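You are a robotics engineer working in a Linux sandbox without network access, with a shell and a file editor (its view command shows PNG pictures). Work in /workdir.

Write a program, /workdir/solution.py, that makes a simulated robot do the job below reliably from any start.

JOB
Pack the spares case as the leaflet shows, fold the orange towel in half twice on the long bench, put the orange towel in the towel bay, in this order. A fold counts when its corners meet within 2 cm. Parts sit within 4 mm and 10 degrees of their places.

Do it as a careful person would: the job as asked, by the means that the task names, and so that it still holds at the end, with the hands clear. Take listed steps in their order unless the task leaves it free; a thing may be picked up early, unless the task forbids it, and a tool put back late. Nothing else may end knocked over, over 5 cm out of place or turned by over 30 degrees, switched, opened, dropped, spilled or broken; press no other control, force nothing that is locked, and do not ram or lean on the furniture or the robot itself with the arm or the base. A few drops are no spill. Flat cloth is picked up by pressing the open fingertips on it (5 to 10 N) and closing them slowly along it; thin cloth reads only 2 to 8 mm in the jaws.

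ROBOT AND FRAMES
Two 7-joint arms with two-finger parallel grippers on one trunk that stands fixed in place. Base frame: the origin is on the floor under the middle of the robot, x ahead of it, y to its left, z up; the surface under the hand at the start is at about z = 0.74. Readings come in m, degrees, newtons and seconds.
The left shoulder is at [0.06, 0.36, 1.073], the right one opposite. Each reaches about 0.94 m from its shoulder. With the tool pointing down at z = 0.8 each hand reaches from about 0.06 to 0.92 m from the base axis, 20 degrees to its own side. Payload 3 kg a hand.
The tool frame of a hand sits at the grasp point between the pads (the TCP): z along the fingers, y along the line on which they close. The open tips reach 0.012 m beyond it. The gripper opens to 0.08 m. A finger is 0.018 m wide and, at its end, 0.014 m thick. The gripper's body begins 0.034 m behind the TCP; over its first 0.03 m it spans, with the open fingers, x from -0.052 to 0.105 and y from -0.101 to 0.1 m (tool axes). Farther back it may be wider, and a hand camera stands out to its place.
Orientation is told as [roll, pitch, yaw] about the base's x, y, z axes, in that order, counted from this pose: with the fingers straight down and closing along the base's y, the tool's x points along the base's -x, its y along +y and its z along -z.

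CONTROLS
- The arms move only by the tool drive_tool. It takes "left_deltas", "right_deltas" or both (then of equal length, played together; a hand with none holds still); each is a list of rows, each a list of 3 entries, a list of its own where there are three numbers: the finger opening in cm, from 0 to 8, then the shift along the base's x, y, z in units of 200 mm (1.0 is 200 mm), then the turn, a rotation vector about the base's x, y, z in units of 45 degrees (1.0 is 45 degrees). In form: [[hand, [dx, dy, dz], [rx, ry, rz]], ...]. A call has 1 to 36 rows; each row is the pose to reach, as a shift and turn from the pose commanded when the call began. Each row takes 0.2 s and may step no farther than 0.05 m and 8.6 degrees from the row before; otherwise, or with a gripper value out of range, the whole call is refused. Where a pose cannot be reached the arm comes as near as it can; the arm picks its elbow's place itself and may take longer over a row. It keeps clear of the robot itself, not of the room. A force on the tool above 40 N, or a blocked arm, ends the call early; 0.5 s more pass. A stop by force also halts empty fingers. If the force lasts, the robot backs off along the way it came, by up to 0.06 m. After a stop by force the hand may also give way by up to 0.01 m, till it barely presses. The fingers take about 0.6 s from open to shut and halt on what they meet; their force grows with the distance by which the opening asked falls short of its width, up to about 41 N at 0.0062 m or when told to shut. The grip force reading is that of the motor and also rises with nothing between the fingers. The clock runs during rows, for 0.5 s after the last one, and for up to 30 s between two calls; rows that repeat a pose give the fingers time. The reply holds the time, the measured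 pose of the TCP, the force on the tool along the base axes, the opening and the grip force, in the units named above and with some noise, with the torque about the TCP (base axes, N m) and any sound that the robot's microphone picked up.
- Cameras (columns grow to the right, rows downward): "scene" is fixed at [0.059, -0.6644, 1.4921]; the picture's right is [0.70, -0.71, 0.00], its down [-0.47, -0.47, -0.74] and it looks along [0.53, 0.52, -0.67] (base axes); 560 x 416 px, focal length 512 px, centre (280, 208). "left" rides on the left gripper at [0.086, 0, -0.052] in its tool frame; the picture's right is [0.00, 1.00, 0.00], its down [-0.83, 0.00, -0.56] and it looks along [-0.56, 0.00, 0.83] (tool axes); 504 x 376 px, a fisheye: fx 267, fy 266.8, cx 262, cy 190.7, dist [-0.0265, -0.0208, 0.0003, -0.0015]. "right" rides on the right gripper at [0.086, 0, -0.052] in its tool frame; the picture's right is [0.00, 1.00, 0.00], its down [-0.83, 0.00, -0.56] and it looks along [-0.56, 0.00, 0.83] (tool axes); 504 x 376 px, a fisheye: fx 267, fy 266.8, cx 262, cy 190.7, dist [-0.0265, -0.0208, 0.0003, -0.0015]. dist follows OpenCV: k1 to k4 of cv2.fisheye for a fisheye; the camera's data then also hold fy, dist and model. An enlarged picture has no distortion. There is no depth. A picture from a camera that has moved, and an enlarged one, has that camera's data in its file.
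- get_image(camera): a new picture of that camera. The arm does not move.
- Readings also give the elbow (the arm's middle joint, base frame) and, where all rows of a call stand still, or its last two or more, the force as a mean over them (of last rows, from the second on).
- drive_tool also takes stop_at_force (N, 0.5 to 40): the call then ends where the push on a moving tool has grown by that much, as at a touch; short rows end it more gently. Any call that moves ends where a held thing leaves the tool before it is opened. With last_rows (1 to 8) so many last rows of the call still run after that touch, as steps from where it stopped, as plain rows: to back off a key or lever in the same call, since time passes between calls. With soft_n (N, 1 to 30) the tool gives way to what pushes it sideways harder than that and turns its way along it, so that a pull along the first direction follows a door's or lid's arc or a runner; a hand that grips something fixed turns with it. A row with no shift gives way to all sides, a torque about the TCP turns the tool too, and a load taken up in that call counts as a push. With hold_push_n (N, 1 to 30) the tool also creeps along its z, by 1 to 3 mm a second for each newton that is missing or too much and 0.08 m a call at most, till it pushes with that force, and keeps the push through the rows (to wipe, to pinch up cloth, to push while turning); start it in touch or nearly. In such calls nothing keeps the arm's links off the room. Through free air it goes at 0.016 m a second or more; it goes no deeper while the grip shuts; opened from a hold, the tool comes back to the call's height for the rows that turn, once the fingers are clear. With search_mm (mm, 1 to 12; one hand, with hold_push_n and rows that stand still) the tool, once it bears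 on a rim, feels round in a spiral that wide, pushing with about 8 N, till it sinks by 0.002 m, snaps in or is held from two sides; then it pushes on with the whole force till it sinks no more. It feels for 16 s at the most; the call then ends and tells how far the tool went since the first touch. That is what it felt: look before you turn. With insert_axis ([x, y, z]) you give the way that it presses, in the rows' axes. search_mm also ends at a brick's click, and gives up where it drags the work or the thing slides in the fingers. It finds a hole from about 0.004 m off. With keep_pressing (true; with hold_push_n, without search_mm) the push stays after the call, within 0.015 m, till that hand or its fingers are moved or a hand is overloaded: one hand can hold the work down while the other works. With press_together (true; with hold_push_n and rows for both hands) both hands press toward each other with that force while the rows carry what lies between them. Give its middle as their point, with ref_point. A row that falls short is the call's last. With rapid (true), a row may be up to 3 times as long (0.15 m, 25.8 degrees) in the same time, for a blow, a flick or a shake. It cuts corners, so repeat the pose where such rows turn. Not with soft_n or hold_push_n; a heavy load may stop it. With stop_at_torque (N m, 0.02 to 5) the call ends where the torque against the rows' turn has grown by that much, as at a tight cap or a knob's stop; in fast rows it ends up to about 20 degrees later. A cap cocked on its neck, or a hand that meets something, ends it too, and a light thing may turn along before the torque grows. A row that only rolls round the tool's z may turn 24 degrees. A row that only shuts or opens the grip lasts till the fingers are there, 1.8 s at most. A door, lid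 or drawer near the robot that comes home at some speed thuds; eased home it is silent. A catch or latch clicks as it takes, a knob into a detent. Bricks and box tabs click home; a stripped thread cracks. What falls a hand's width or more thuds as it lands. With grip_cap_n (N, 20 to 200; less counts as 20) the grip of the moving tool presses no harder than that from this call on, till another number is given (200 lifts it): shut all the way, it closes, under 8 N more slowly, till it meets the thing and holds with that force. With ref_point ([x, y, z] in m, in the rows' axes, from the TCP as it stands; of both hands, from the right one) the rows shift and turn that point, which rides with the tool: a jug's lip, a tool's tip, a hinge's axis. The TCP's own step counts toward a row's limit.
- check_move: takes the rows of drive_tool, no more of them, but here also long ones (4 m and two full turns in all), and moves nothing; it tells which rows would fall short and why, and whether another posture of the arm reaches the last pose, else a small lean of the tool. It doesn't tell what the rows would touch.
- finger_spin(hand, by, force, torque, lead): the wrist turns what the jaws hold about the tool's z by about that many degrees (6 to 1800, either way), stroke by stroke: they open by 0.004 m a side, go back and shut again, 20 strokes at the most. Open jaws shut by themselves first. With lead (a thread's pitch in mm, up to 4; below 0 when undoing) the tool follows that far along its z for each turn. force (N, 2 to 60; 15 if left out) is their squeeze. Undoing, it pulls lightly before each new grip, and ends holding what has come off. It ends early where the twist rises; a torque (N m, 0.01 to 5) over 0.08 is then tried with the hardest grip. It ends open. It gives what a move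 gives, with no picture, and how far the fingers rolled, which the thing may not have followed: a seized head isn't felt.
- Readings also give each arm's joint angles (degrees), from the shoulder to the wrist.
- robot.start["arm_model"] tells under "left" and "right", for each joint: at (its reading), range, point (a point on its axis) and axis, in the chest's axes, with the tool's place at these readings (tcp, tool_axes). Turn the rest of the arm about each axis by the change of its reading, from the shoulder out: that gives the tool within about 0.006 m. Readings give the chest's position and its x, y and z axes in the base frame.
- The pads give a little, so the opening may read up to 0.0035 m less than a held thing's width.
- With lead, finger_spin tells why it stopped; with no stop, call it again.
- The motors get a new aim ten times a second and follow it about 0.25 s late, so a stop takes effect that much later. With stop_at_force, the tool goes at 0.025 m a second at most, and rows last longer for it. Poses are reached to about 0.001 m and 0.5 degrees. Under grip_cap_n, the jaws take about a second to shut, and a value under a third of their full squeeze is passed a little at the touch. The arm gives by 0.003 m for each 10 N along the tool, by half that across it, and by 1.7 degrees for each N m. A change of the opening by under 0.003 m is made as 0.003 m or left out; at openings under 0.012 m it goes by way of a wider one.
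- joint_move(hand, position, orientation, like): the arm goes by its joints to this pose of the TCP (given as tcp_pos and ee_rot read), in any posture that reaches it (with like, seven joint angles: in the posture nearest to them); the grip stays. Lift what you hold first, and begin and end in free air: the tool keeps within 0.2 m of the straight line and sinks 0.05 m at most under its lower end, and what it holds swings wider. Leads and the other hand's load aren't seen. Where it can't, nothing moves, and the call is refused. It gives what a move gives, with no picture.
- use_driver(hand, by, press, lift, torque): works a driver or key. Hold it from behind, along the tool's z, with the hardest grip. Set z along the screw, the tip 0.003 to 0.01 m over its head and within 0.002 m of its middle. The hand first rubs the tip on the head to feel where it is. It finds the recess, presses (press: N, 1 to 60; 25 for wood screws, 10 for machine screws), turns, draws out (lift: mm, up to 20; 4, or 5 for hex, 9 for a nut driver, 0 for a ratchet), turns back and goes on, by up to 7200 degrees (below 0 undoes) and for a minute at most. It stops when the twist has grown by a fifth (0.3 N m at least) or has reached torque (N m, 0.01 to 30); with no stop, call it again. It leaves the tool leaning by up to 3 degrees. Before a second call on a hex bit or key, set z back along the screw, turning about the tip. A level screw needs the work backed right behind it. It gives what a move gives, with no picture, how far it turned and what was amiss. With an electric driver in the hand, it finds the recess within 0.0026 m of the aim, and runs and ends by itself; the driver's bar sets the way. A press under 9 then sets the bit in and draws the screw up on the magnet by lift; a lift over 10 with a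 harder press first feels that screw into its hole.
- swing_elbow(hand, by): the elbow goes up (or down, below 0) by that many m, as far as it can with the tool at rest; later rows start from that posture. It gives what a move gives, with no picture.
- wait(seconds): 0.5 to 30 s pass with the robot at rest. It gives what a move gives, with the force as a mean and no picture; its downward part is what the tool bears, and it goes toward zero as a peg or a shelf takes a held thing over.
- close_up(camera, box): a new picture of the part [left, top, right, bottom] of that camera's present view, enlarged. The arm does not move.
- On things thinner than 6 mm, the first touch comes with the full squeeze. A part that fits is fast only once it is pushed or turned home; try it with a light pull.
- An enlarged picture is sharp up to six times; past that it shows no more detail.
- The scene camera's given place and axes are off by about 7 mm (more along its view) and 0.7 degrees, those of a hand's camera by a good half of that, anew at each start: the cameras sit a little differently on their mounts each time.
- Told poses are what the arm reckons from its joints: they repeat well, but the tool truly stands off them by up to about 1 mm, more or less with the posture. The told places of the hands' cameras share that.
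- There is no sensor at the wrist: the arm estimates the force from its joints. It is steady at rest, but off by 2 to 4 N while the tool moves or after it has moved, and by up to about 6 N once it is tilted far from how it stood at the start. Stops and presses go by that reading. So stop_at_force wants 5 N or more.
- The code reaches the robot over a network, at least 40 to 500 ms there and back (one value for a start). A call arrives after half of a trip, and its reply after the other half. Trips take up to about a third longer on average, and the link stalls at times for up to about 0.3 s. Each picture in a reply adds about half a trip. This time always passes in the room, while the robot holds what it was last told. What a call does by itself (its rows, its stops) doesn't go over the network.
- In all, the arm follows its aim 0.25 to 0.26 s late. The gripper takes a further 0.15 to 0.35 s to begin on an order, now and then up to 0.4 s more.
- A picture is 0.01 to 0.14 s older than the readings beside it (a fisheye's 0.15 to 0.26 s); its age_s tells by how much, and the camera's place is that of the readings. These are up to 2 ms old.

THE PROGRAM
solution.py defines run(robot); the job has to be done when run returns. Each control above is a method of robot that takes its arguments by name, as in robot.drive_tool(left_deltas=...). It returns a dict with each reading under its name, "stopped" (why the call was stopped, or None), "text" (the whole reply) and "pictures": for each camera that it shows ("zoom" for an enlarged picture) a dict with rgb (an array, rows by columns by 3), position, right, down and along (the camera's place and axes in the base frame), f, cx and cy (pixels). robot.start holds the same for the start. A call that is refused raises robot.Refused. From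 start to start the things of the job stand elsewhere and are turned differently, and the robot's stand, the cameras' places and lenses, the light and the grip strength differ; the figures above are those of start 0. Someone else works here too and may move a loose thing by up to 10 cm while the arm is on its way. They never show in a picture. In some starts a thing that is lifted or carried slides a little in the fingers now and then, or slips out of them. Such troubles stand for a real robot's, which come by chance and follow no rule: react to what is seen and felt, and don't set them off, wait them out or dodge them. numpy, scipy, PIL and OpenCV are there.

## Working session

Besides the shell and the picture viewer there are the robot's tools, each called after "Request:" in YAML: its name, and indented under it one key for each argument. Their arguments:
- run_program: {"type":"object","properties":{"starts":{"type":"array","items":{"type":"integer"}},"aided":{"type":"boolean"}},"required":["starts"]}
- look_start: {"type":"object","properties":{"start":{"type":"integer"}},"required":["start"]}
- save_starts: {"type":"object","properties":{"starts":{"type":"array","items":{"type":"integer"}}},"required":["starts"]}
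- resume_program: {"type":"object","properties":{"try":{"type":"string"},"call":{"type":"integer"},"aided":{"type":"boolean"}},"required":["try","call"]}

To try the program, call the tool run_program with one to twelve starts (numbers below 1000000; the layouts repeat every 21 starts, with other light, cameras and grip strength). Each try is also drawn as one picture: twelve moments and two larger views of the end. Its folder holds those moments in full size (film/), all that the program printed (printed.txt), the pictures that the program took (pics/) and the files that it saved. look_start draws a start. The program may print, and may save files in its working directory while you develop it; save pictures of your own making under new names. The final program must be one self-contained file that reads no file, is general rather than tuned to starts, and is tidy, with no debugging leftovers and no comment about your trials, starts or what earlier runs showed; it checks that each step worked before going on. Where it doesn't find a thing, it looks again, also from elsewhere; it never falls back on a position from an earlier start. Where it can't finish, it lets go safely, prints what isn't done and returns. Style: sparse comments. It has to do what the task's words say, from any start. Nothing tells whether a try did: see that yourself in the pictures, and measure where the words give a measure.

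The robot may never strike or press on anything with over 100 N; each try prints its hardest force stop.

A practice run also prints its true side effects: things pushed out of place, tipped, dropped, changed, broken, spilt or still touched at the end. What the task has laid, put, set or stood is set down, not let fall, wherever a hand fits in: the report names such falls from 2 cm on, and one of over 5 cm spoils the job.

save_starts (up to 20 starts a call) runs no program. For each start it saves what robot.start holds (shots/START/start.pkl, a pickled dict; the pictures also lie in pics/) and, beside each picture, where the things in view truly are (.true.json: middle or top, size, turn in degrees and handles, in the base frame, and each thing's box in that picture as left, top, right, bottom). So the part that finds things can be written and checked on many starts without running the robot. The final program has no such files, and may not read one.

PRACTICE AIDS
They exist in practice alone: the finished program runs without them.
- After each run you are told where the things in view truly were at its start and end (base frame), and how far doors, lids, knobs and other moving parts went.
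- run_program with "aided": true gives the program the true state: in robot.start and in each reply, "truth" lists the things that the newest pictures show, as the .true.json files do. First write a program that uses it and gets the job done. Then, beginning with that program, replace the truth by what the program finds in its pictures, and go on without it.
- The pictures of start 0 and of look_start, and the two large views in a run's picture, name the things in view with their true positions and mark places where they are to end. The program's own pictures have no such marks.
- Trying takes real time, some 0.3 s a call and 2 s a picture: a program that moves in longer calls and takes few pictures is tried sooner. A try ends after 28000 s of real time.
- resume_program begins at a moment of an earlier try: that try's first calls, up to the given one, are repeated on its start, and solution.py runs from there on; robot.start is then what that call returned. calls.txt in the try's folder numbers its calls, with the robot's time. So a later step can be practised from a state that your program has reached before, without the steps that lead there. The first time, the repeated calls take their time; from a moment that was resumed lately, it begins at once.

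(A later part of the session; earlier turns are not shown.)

```bash
cd /workdir && sed -n 255,300p src/70_towel.py; cat tmp/mkcl.py; cat tmp/seq.py; cat exp_t30.py; cat exp_full.py; cat tl.sh
```

```text
                plans.append((promise, [a.hold(0), b.hold(1)], EDGE - 2 * INSET))
        for corner, k in itertools.product(cloth.corners, (0, 1)):
            length = min(corner.lengths[k], EDGE)
            if length > 0.135:
                end = corner.point + (length - 0.02) * corner.ways[k]
                end = cloth.outline[norm(cloth.outline - end).argmin()]
                along = unit(end - corner.point)
                spot = end + 0.03 * np.cross(UP, along) * (1 - 2 * k)
                holds = [corner.hold(k), (spot, -along)][::1 - 2 * k]
                plans.append((corner.score * length / EDGE, holds, 0))
        plans = [(promise * 0.5 ** sum(self.misses(spot) for spot, _ in holds), holds, span)
                 for promise, holds, span in plans]
        return [plan[1:] for plan in sorted(plans, key=lambda plan: -plan[0]) if plan[0] > 0.12]

    def misses(self, spot, reach=0.025):
        return (sum(norm((spot - other)[:2]) < reach for other in self.missed)
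                + 3 * sum(norm((spot - other)[:2]) < 0.012 for other in self.barred))

    def spread_by_edge(self, cloth):
        """Hang the towel from two spots on an edge and draw it out; whether there were such spots."""
        for holds, span in self.edge_holds(cloth):
            plan = self.pinch_poses(holds, 0.04)
            if plan:
                (poses, swap), spots = plan, [spot for spot, _ in holds]
                if self.pinch(poses, 0.04, max(cloth.read(cloth.height, spots).max(), 0) + 0.002):
                    self.lay(-swap, max(span, norm(spots[0] - spots[1])))
                return True
        return False

    def spread_by_tip(self, cloth):
        """Hang the towel from one point and draw it out, which bares the corner farthest from there."""
        holds = [(corner.score, *corner.hold(k)) for corner in cloth.corners if corner.score > 0.1 for k in (0, 1)]
        for point in cloth.outline[::15]:
            inward = unit(cloth.centre - point)
            holds.append((0, point + 0.036 * inward, spin(45 * len(self.missed)) @ inward))
        options = []
        for (score, spot, way), hand in itertools.product(holds, SIDE):
            pose, cost = self.pinch_pose(hand, spot, heading(way) + np.array([0, 180]), 0.042)
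            worth = score + 3 * norm(spot - cloth.centre) - max(cost, 0.5) - 5 * (cost > 0.9) - 0.5 * self.misses(spot)
            options.append((worth, hand, pose))
        worth, hand, pose = max(options, key=lambda option: option[0])
        if worth < -3:
            raise Trouble("the towel lies out of reach")
        if self.pinch({hand: pose}, 0.042, max(cloth.read(cloth.height, pose[0]), 0) + 0.012):
            self.trail(hand)

import sys,re; sys.path.insert(0,'/workdir')
from dv import *
cv2.setNumThreads(1)
for run in sys.argv[1:]:
    V=[v for v in views(run) if v.by=='look']; L=open(folder(run)+'/log.txt').read().split('\n'); out=[]
    idx=[i for i,l in enumerate(L) if ' LOOK ' in l]
    for i,j in zip(idx,idx[1:]+[len(L)]):
        if 'LOOK 1' not in L[i]: continue
        n=int(L[i][1:L[i].index(']')]); vs=[v for v in V if v.n<=n][-3:]
        for v in vs: sol.hide_hand(v)
        c=sol.Cloth(vs,vs[0].aim,.0042); pic=topview(vs[2],c.centre,.22,230)
        c.views=None; c.xy=None; c.height=np.float32(c.height)
        out.append(dict(run=run,n=n,c=c,T=vs[2].truth,pic=pic,log=L[i:j]))
    pickle.dump(out,open('tmp/cl/%s.pkl'%run,'wb'))
import sys,re; sys.path.insert(0,'/workdir')
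from dv import *
def seq(run,lo=0,hi=9999,size=230,half=.22):
    V=[v for v in views(run) if v.by=='look']; L=open(folder(run)+'/log.txt').read().split('\n'); out=[]
    idx=[i for i,l in enumerate(L) if ' LOOK ' in l]
    for i,j in zip(idx,idx[1:]+[len(L)]):
        n=int(L[i][1:L[i].index(']')])
        if not lo<=n<=hi: continue
        v=[v for v in V if v.n<=n][-1]; c=np.array(re.search(r't=\d+ \[(.*?)\]',L[i]).group(1).split(),float); P=np.r_[c,.74]
        im=topview(v,P,half,size); px=lambda q: (int((P[1]+half-q[1])/2/half*size),int((P[0]+half-q[0])/2/half*size)); lab=str(n)
        for l in L[i:j]:
            if 'lift ' in l and 'ph ' not in l:
                for h,q,g in eval(l[l.index('[(') :]): cv2.drawMarker(im,px(q),(255,255,255) if 'True' in l else (0,0,0),cv2.MARKER_TILTED_CROSS,9,2); lab+=' %s%.0f'%(h,g*1000)
            if 'lay to' in l: lab+=' s'+l.split('sense ')[1].replace(' span ','/')
            if 'SHORT' in l: lab+='!'
            if 'ARC' in l: lab+=' F'
        out.append((im,lab))
    return out
if __name__=='__main__':
    O=[]
    for a in sys.argv[1:]:
        r,*x=a.split(':'); O+=seq(r,*map(int,x))
    mont([o[0] for o in O],'/workdir/tmp/o.png',6,1,[o[1] for o in O])
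LIMIT=750
_get=Spy.__getattr__
def _limited(s,name):
    if s.__dict__.get('time',0)>LIMIT: raise SystemExit('dev limit')
    return _get(s,name)
Spy.__getattr__=_limited
def run(robot):
    robot=spy(robot)
    try:
        rig=Rig(robot); calibrate(rig); site=look_round(rig,find_site); packer=Packer(rig,site); packer.survey()
        log('stowed',fold_and_stow(rig,site,packer))
    finally: log('END towel',_tc(),'t',robot.time,'real',time.time()-T0)
_run=run
LIMIT=1700
_get=Spy.__getattr__
def _limited(s,name):
    if s.__dict__.get('time',0)>LIMIT: raise SystemExit('dev limit')
    return _get(s,name)
Spy.__getattr__=_limited
def run(robot):
    robot=spy(robot)
    try: _run(robot)
    finally: verdict(); log('END towel',_tc(),'t',robot.time,'real',time.time()-T0)
#!/bin/bash
for d in runs/$1*; do echo "== $d"; sed -n '/HOME/,$p' $d/log.txt | grep -v ' confirm \| find \| held \| case sup\|unwind\|picked\|placed\|PLAN t\|PACKED\|lower left\|FEEL\|END line'"${2:+\\|$2}" | cut -c1-${3:-175}; done
```

```bash
cd /workdir && cat src/50_planning.py; grep -n -B12 -A25 'zero-size' runs/105_start25/log.txt | head -90
```

```text
# ---------------------------------------------------------------- planning how to move a part

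def hand_skin():
    """Points on the shut gripper, and the way each of them goes as it opens."""
    points, ways = [], []
    for k, (low, high) in enumerate(hand_boxes(0)):
        spacing = 0.006 if k < 4 else 0.011 if k in (4, 6, 7, 8) else 0.02
        grid = np.array(list(itertools.product(*[np.linspace(a, b, int((b - a) / spacing) + 2) for a, b in zip(low, high)])))
        grid = grid[(grid == high).any(1) | (grid == low)[:, :2].any(1)]
        points.append(grid)
        ways.append(np.tile([0, 0.5 * np.sign(low[1] + high[1]) * (k < 4), 0], (len(grid), 1)))
    return np.float32(np.concatenate(points)), np.float32(np.concatenate(ways))


class Terrain:
    """The height of all that is on the bench but one part, with a narrow and with a wide margin round it."""
    CELL, CORNER, SIZE = 0.001, np.array([0.0, -1.0]), (1800, 1300)
    SKIN, WAYS = hand_skin()

    def __init__(self, site, without):
        height = np.full(self.SIZE, BENCH, np.float32)

        def paint(points):
            cells = np.int32((points[:, :2] - self.CORNER) / self.CELL)
            cv2.fillConvexPoly(height, cv2.convexHull(cells), float(points[:, 2].max()))

        paint(site.board.corners(BOARD_TOP))
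        paint(site.case.corners(RIM))
        paint(site.case.world(box_corners([-0.094, -0.171, FOAM], [0.094, -0.011, FOAM])))
        paint(site.case.world(box_corners([-0.093, -0.006, FLOOR], [0.093, 0.171, FLOOR])))
        pieces = [part.world(shape.rings[i:i + 2].reshape(-1, 3)) for shape, part in site.parts.items()
                  if shape is not without for i in range(len(shape.materials))]
        part = site.parts[without]
        if len(site.towel):
            on_top = norm((site.towel - part.centre)[:, :2]).min() < 0.03
            pieces.append(site.towel * [1, 1, 0] + (part.bottom() - 0.008 if on_top else BENCH + 0.06) * UP)
        if site.leaflet:
            # The leaflet gets a margin, unless the part lies at its foot.
            near = site.leaflet.local(part.skin())[:, 1].max()
            foot = np.interp(near, [-0.14, -0.12, -0.097, -0.085], [-0.115, -0.095, -0.095, -0.083])
            pieces += [site.leaflet.world(box_corners([-0.225, foot + y, 0], [0.225, 0.11, BENCH + z]))
                       for y, z in np.linspace([0, 0.007], [0.134, 0.272], 40)]
        for piece in sorted(pieces, key=lambda piece: piece[:, 2].max()):
            paint(piece)
        self.heights = np.dstack([cv2.dilate(height, cv2.getStructuringElement(cv2.MORPH_ELLIPSE, (size, size)))
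                                  for size in (3, 11)])

    def headroom(self, points):
        cells = np.int32((points[..., :2] - np.float32(self.CORNER)) / self.CELL)
        under = self.heights[cells[..., 1].clip(0, self.SIZE[0] - 1), cells[..., 0].clip(0, self.SIZE[1] - 1)]
        return (points[..., 2:] - under).min(-2)

    def clearance(self, p, R, openings):
        """For stacks of poses: how far the hand could sink, with the narrow and with the wide margin."""
        points = self.SKIN + np.float32(openings).reshape(-1, 1, 1) * self.WAYS
        return self.headroom(points @ np.float32(R).transpose(0, 2, 1) + np.float32(p)[:, None])

    def cost(self, hand, p, R, openings, lenient=False):
        """For stacks of poses that the hand comes down to: a cost, infinite where it cannot."""
        load = np.maximum(strain(hand, p, R, 0.202), strain(hand, p * [1, 1, 0] + SAFE * UP, R, 0.202))
        cost = np.where((load < 0.85 + 0.1 * lenient) & (R[:, 2, 2] < -0.3), np.maximum(load - 0.45, 0) ** 2 * 3, np.inf)
        for chunk in np.array_split(np.nonzero(cost < np.inf)[0], len(p) // 500 + 1):
            narrow, wide = self.clearance(p[chunk], R[chunk], openings[chunk]).T
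            cost[chunk] += np.where(narrow > 0.0015 - 0.003 * lenient, 0.3 * ramp(wide, 0.003, 0)
                                    + 0.25 * ramp(narrow, 0.006, 0.0015) + ramp(narrow, 0.0015, -0.0015), np.inf)
        return cost


class Holds:
    """Ways to hold a shape: poses of the tool in its frame, the widths there and all over, and a cost for each."""

    def __init__(self, p, R, width, girth, cost):
        self.p, self.R, self.width, self.girth, self.cost = p, R, width, girth, cost

    def __getitem__(self, which):
        return Holds(self.p[which], self.R[which], self.width[which], self.girth[which], self.cost[which])

    def clear_in(self, shape, postures):
        """The holds that keep the hand off the bench while the shape rests on it in one of some postures."""
        corners = np.concatenate([box_corners(*box) for box in hand_boxes(0.03)])
        lowest = [self.p @ axes[2] + (axes[2] @ self.R @ corners.T).min(1) + shape.depth(axes) for axes in postures]
        return self[np.max(lowest, axis=0) > 0.0015]

    def poses(self, centres, axes):
        """The tool's poses for each hold (rows) with the part in each of some poses."""
        return centres + np.einsum("mij,nj->nmi", axes, self.p), axes @ self.R[:, None]

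    def costs(self, hand, terrain, centres, axes, play, lenient=False):
        p, R = self.poses(centres, axes)
        openings = np.repeat(self.girth + 2 * play, len(axes))
        return terrain.cost(hand, p.reshape(-1, 3), R.reshape(-1, 3, 3), openings, lenient).reshape(p.shape[:2])


def find_holds(shape, pitches, asides, short=0.0):
    """The holds at some angles to the shape's axis, with the TCP on the axis or some way back from it.

    The fingertips may fall a little short of the axis.
    """
    yaws, levels = [0] if shape.round else [0, 90], np.arange(0.008, shape.height + 0.009, 0.002) - shape.height / 2
    yaw, pitch, level, aside = np.array(list(itertools.product(yaws, pitches, levels, asides))).T
    R = np.array([tool(*angles) for angles in zip(yaw, pitch)])
    p = level[:, None] * UP - aside[:, None] * unit(R[..., 2] * [1, 1, 0])
    widths = 2 * (shape.widths[0] + shape.widths[1] * (yaw[:, None] > 0))
    girth = widths.max(1)
    x, _, z = np.moveaxis((shape.levels[:, None] * UP - p[:, None]) @ R, -1, 0)
    depth = np.min([0.009 - np.abs(x), TIP + short - z, z + 0.008], axis=0)
    width = (widths * (depth > -0.001)).max(1)
    touch = ramp(depth, 0.0005, 0.005) * (widths > width[:, None] - (0.009 if shape.soft else 0.0012))
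    grip = np.minimum(touch.sum(1) * shape.height / len(shape.levels), 0.009)
    lever = np.abs(touch @ shape.levels) / (touch.sum(1) + 1e-6) * np.abs(np.sin(np.radians(pitch)))
    clear = hand_gaps(p, R, 0.08, shape.skin)[:, 4:].min(1) > 0.005
    grip = grip * clear * (width > 0.008) * (width > (0.9 if shape.soft else 0.5) * girth)
    slant = np.abs(pitch) * (np.abs(pitches).min() == 0)
    cost = 0.6 * (1 - grip / grip.max()) + 4 * lever + 8 * aside + 0.008 * slant + 0.3 * (yaw > 0)
    holds = Holds(p, R, width, girth, cost + 0.3 * (width < 0.75 * widths.max(1)))
    return holds[grip > (0.5 if shape.soft else 0.25) * grip.max()]


def end_holds(shape):
    """The holds on a lying shape's two ends."""
    downs = [[1.0, 0, 0]] if shape.round else [[0, 1.0, 0], [0, -1.0, 0]]
    options = list(itertools.product(downs, (UP, -UP), (0, 0.004, 0.008), (0, -0.004, 0.004)))
    R = np.array([np.c_[np.cross(across, down), across, down] for down, across, _, _ in options])
    p = np.array([axes @ [aside, 0, -back] for axes, (_, _, back, aside) in zip(R, options)])
    width = np.full(len(p), shape.height)
    return Holds(p, R, width, width, 30 * norm(p))


def skew_holds(part):
    """The holds from above at any angle to a part as it lies; the jaws turn it as they shut."""
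    yaw, pitch, back, aside = np.array(list(itertools.product(
        range(0, 360, 15), (0, 12, -12, -22), (0, 0.004, 0.008), (0, 0.004)))).T
    R, axes = np.array([tool(*angles) for angles in zip(yaw, pitch)]), levelled(part)
    across = (part.skin() - part.centre) @ R[..., 1].T
    p = np.einsum("nij,jn->ni", R, [aside, (across.max(0) + across.min(0)) / 2, -back])
    girth = np.ptp(across, axis=0)
    cost = 20 * (girth - girth.min()) + 0.008 * np.abs(pitch) + 30 * (back + aside)
    return Holds(p @ axes, axes.T @ R, np.full(len(p), 0.009), girth, cost)[girth < 0.072]


def turns(shape):
    """The turns about its axis that leave a shape as it is."""
    return np.array([spin(yaw) for yaw in range(0, 360, 15 if shape.round else 180)])


def levelled(part):
    """The part with its y axis level, if it is round."""
    if not part.shape.round:
        return part.axes
    y = unit(np.cross(UP, part.axis)) if 3 < part.tilt() < 177 else unit(np.cross(part.axis, [1, 0, 0]))
    return np.c_[np.cross(y, part.axis), y, part.axis]


class Goals:
    """Poses in which a part may be let go, with a cost for each."""

    def __init__(self, centres, axes, cost, in_case):
        self.centres, self.axes = np.repeat(centres, len(axes), axis=0), np.tile(axes, (len(centres), 1, 1))
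        self.cost, self.in_case, self.play = np.repeat(cost, len(axes)), in_case, 0.003 if in_case else 0.007

    def costs(self, hand, terrain, holds, lenient=False):
        return self.cost + holds.costs(hand, terrain, self.centres, self.axes, self.play, lenient)


def pocket_goals(site, shape):
    """In the pocket, or a little short of its floor where the fingers have no room."""
    seat, short = site.seat(shape), np.array([0, 0.003, 0.006, 0.008])
    return Goals(seat.centre + short[:, None] * UP, seat.axes @ turns(shape), 30 * short, True)


def bench_goals(site, shape, postures):
    """On free spots of the bench that the right hand reaches well."""
    spots = site.spots(0.02)
    others = np.concatenate([site.towel] + [part.skin() for other, part in site.parts.items() if other is not shape])
    room = np.minimum(site.room(spots), norm(spots[:, None, :2] - others[::3, :2]).min(1))
    load = strain("right", spots + 0.04 * UP, np.tile(tool(45), (len(spots), 1, 1)))
    cost = 8 * np.maximum(0.075 - room, 0) + np.maximum(load - 0.4, 0) + 0.2 * norm(spots - at(site.board.centre, BENCH))
    chosen = []
    for i in np.argsort(cost):
        if room[i] > 0.035 and len(chosen) < 8 and all(norm(spots[i] - spots[k]) > 0.06 for k in chosen):
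            chosen.append(i)
    axes = np.array([spin(yaw) @ R for yaw in range(0, 360, 20) for R in postures])
    return Goals(spots[chosen] + shape.depth(axes[0]) * UP, axes, cost[chosen], False)


class Move:
    """A hand, its hold on a part, its pose and the jaws' play at the pick, and where the part is to go."""

    def __init__(self, cost, hand, hold, pose, play, goals, goal):
        self.cost, self.hand, self.hold, self.pose, self.goals, self.goal = cost, hand, hold, pose, goals, goal
        self.width, self.girth, self.opening = hold.width[0], hold.girth[0], hold.girth[0] + 2 * play


def best_move(hand, terrain, part, holds, goals, shunned, lenient):
    """The cheapest way for a hand to take a part to one of some goals, or None."""
    axes = levelled(part) @ turns(part.shape)
    p, R = holds.poses(part.centre, axes)
    play = 0.0025 if lenient else PLAY
    picks = holds.cost[:, None] + holds.costs(hand, terrain, part.centre, axes, play, lenient) + 0.4 * np.abs(R[..., 2, 1])
    for other in shunned:
        picks += 0.5 * (norm(p - other[0]) < 0.008) * (norm(R - other[1]).max(-1) < 0.4)
    best = None
    for i in np.argsort(picks.min(1))[:60]:
        if not picks[i].min() + goals.cost.min() < (best.cost if best else np.inf):
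            break
        q, S = (stack[0] for stack in holds[[i]].poses(goals.centres, goals.axes))
        total = (picks[i][:, None] + goals.costs(hand, terrain, holds[[i]])
                 + 0.0005 * angle(R[i, :, None, :, 0], S[:, :, 0]))
        j, k = np.unravel_index(total.argmin(), total.shape)
        if total[j, k] < (best.cost if best else np.inf):
            best = Move(total[j, k], hand, holds[[i]], (p[i, j], R[i, j]), play, goals, (q[k], S[k]))
    return best


def plan_move(site, terrain, part, shunned):
    """Into the pocket if one move does it; else to the bench: upright, lying ready for that, or just with more room."""
    shape, tilt = part.shape, part.tilt()
    standing, inverted = [np.eye(3)], [lean(180)]
    lying = [lean(side) @ spin(0 if shape.round else 90) for side in (90, -90)]

    def holds_for(postures, pitches, asides):
        return find_holds(shape, pitches, asides).clear_in(shape, postures)

    def staged(postures, next_holds):
        goals, ready = bench_goals(site, shape, postures), next_holds.clear_in(shape, postures)
        ready = ready[np.argsort(ready.cost)[:16]]
        goals.cost += np.min([ready.costs(hand, terrain, goals.centres, goals.axes, PLAY) for hand in SIDE], axis=(0, 1))
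        return goals

    def options():
        if tilt < 50:
            yield 0, ["right"], holds_for(standing, (0, 12, -12, 24, -24, 35), [0]), pocket_goals(site, shape)
            yield 1, SIDE, holds_for(standing, (0, 15, -15, 30, -30, 45), [0]), bench_goals(site, shape, standing)
            return
        righting = holds_for(standing, (55, 62, 70, -35, -40), np.arange(0, 0.0115, 0.0016))
        if tilt < 125:
            yield 0, SIDE, righting, bench_goals(site, shape, standing)
        pitches = (90, -90, 75, -75, 105, -105) if tilt < 125 else (145, 140, -125, -120)
        laying, goals = holds_for(lying, pitches, np.arange(0, 0.009, 0.002)), staged(lying, righting)
        yield 1.5, SIDE, laying, goals
        yield 2, SIDE, end_holds(shape), goals
        if tilt > 125:
            yield 3, SIDE, holds_for(inverted, (180, 165, -165, 150, -150), [0]), staged(inverted, laying)

    def last_resorts():
        """A part that has fallen into a corner is taken by as much of it as the fingertips reach."""
        pitches = np.outer([1, -1], tilt + np.array([0, -15, 15, -30, 30])).ravel()
        holds = find_holds(shape, pitches, np.arange(0, 0.0165, 0.002), 0.4 * shape.radius)
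        postures = standing if tilt < 40 else lying if tilt < 140 else inverted
        yield 0, SIDE, holds.clear_in(shape, postures), bench_goals(site, shape, postures)
        if 40 <= tilt < 140:
            yield 0.5, SIDE, end_holds(shape), bench_goals(site, shape, lying)
        yield 1, SIDE, skew_holds(part), bench_goals(site, shape, [levelled(part)])

    def choose(choices, lenient):
        best, least = None, np.inf
        for penalty, hands, holds, goals in choices:
            for move in filter(None, [best_move(hand, terrain, part, holds, goals, shunned, lenient) for hand in hands]):
                if move.cost + penalty < least:
                    best, least = move, move.cost + penalty
            if least < 1.25:
                break
        return best

    return choose(options(), False) or (None if site.seated(part) else choose(last_resorts(), True))
188-[330]   find inflator nipple inflator nipple c[ 0.5357 -0.4004  0.7666] tilt 81.6 sc 0.39 con 0.34 m 0.49 odds -0.15 sup 0.64 | err [0.7 6.6 0.6] ttilt 27
189-[332]   confirm inflator nipple c[ 0.5388 -0.4016  0.7665] tilt 0.0 sc 0.20 con 0.02 m 0.57 odds -0.05 sup 0.29 | err [3.8 5.4 0.5] ttilt 27
190-[332]   find inflator nipple inflator nipple c[ 0.5341 -0.408   0.7705] tilt 165.2 sc 0.39 con 0.39 m 0.39 odds -0.15 sup 0.79 | err [-0.9 -1.   4.5] ttilt 27
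191-[332]   confirm torch battery c[ 0.403  -0.3891  0.7776] tilt 0.2 sc 0.92 con 0.77 m 0.50 odds -0.05 sup 0.70 | err [-0.   1.9  0.6] ttilt 0
192-[332] INSPECTED ['inflator nipple'] t=694
193-[332] END linesp 0.4/0 sealpo 1.4/0 greapo 2.7/0 moutmo 1.7/0 markbe 1.2/0 defobo 2.0/0 valvin 1.8/0 valvst 2.4/0 inflni 5.3/27 torcba 3.0/0
195-    return _wrapreduction(a, np.minimum, 'min', axis, None, out,
196-                          keepdims=keepdims, initial=initial, where=where)
198-    return ufunc.reduce(obj, axis, dtype, out, **passkwargs)
199-           ~~~~~~~~~~~~^^^^^^^^^^^^^^^^^^^^^^^^^^^^^^^^^^^^^
200:ValueError: zero-size array to reduction operation minimum which has no identity
201-
203-    return _wrapreduction(a, np.minimum, 'min', axis, None, out,
204-                          keepdims=keepdims, initial=initial, where=where)
206-    return ufunc.reduce(obj, axis, dtype, out, **passkwargs)
207-           ~~~~~~~~~~~~^^^^^^^^^^^^^^^^^^^^^^^^^^^^^^^^^^^^^
208:ValueError: zero-size array to reduction operation minimum which has no identity
209-
210-[333] INSPECT
211-[339]   case sup 0.76 shift [ 0.2 -0.1] -0.04 [-0.2  0.3]
212-[339]   confirm line spool c[ 0.5407 -0.2965  0.7588] tilt 0.4 sc 1.10 con 0.90 m 0.64 odds -0.05 sup 0.92 | err [0.7 1.5 0.8] ttilt 0
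213-[339]   confirm seal pot c[ 0.4802 -0.2913  0.7653] tilt 0.1 sc 0.99 con 0.86 m 0.47 odds -0.05 sup 0.64 | err [0.2 1.7 0.3] ttilt 0
214-[339]   confirm grease pot c[ 0.4187 -0.2855  0.7613] tilt 0.3 sc 0.98 con 0.82 m 0.54 odds -0.05 sup 0.77 | err [-0.3  2.5  0.3] ttilt 0
215-[339]   confirm mouthpiece c[ 0.4172 -0.3413  0.7651] tilt 0.2 sc 1.15 con 0.83 m 0.94 odds -0.05 sup 1.00 | err [0.2 1.7 1.1] ttilt 0
216-[339]   confirm marker beacon c[ 0.5367 -0.3531  0.7767] tilt 0.2 sc 0.85 con 0.68 m 0.58 odds -0.05 sup 0.65 | err [0.7 1.9 0.7] ttilt 0
217-[339]   confirm defog bottle c[ 0.4818 -0.3484  0.7794] tilt 0.2 sc 1.02 con 0.80 m 0.68 odds -0.05 sup 0.16 | err [0.8 1.6 0.4] ttilt 0
218-[339]   confirm valve insert c[ 0.4961 -0.3977  0.7573] tilt 0.0 sc 0.81 con 0.89 m -0.08 odds -0.05 sup 0.96 | err [0.1 1.3 0.3] ttilt 0
219-[339]   confirm valve stopper c[ 0.4454 -0.3934  0.7599] tilt 0.1 sc 0.57 con 0.48 m 0.35 odds -0.05 sup 0.60 | err [ 0.4  1.6 -0.1] ttilt 0
220-[339]   confirm torch battery c[ 0.403  -0.3893  0.7775] tilt 0.3 sc 0.94 con 0.79 m 0.51 odds -0.05 sup 0.82 | err [0.  1.7 0.5] ttilt 0
221-[339] INSPECTED ['inflator nipple'] t=708
222-[339] END linesp 0.4/0 sealpo 1.4/0 greapo 2.7/0 moutmo 1.7/0 markbe 1.2/0 defobo 2.0/0 valvin 1.8/0 valvst 2.4/0 inflni 5.3/27 torcba 3.0/0
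223-[339] HOME (array([0.54, 0.08, 0.74]), np.float64(90.0307906929504))
224-[345] LOOK 1 t=728 [0.608 0.033] sides [128 204 138 202] stray 58 TRUE d [ 66  68  97 136 165 196] z [ 3 17 30  7]
225-[345]   spread_by_edge False
226-[350]   lift True [('l', [0.676, -0.024], 0.0064)]
227-[350]   lay to [0.537 0.08 ] 90 sense -1 span 0.00
228-[353]   spread_by_tip None
229-[360] LOOK 1 t=776 [0.503 0.092] sides [124 323 237 149] stray 27 TRUE d [123 137 192 223 233 259] z [ 3 28  3 23]
230-[360]   spread_by_edge False
231-[365]   lift True [('l', [0.536, 0.174], 0.0048)]
232-[365]   lay to [0.537 0.08 ] 90 sense -1 span 0.00
233-[368]   spread_by_tip None
```

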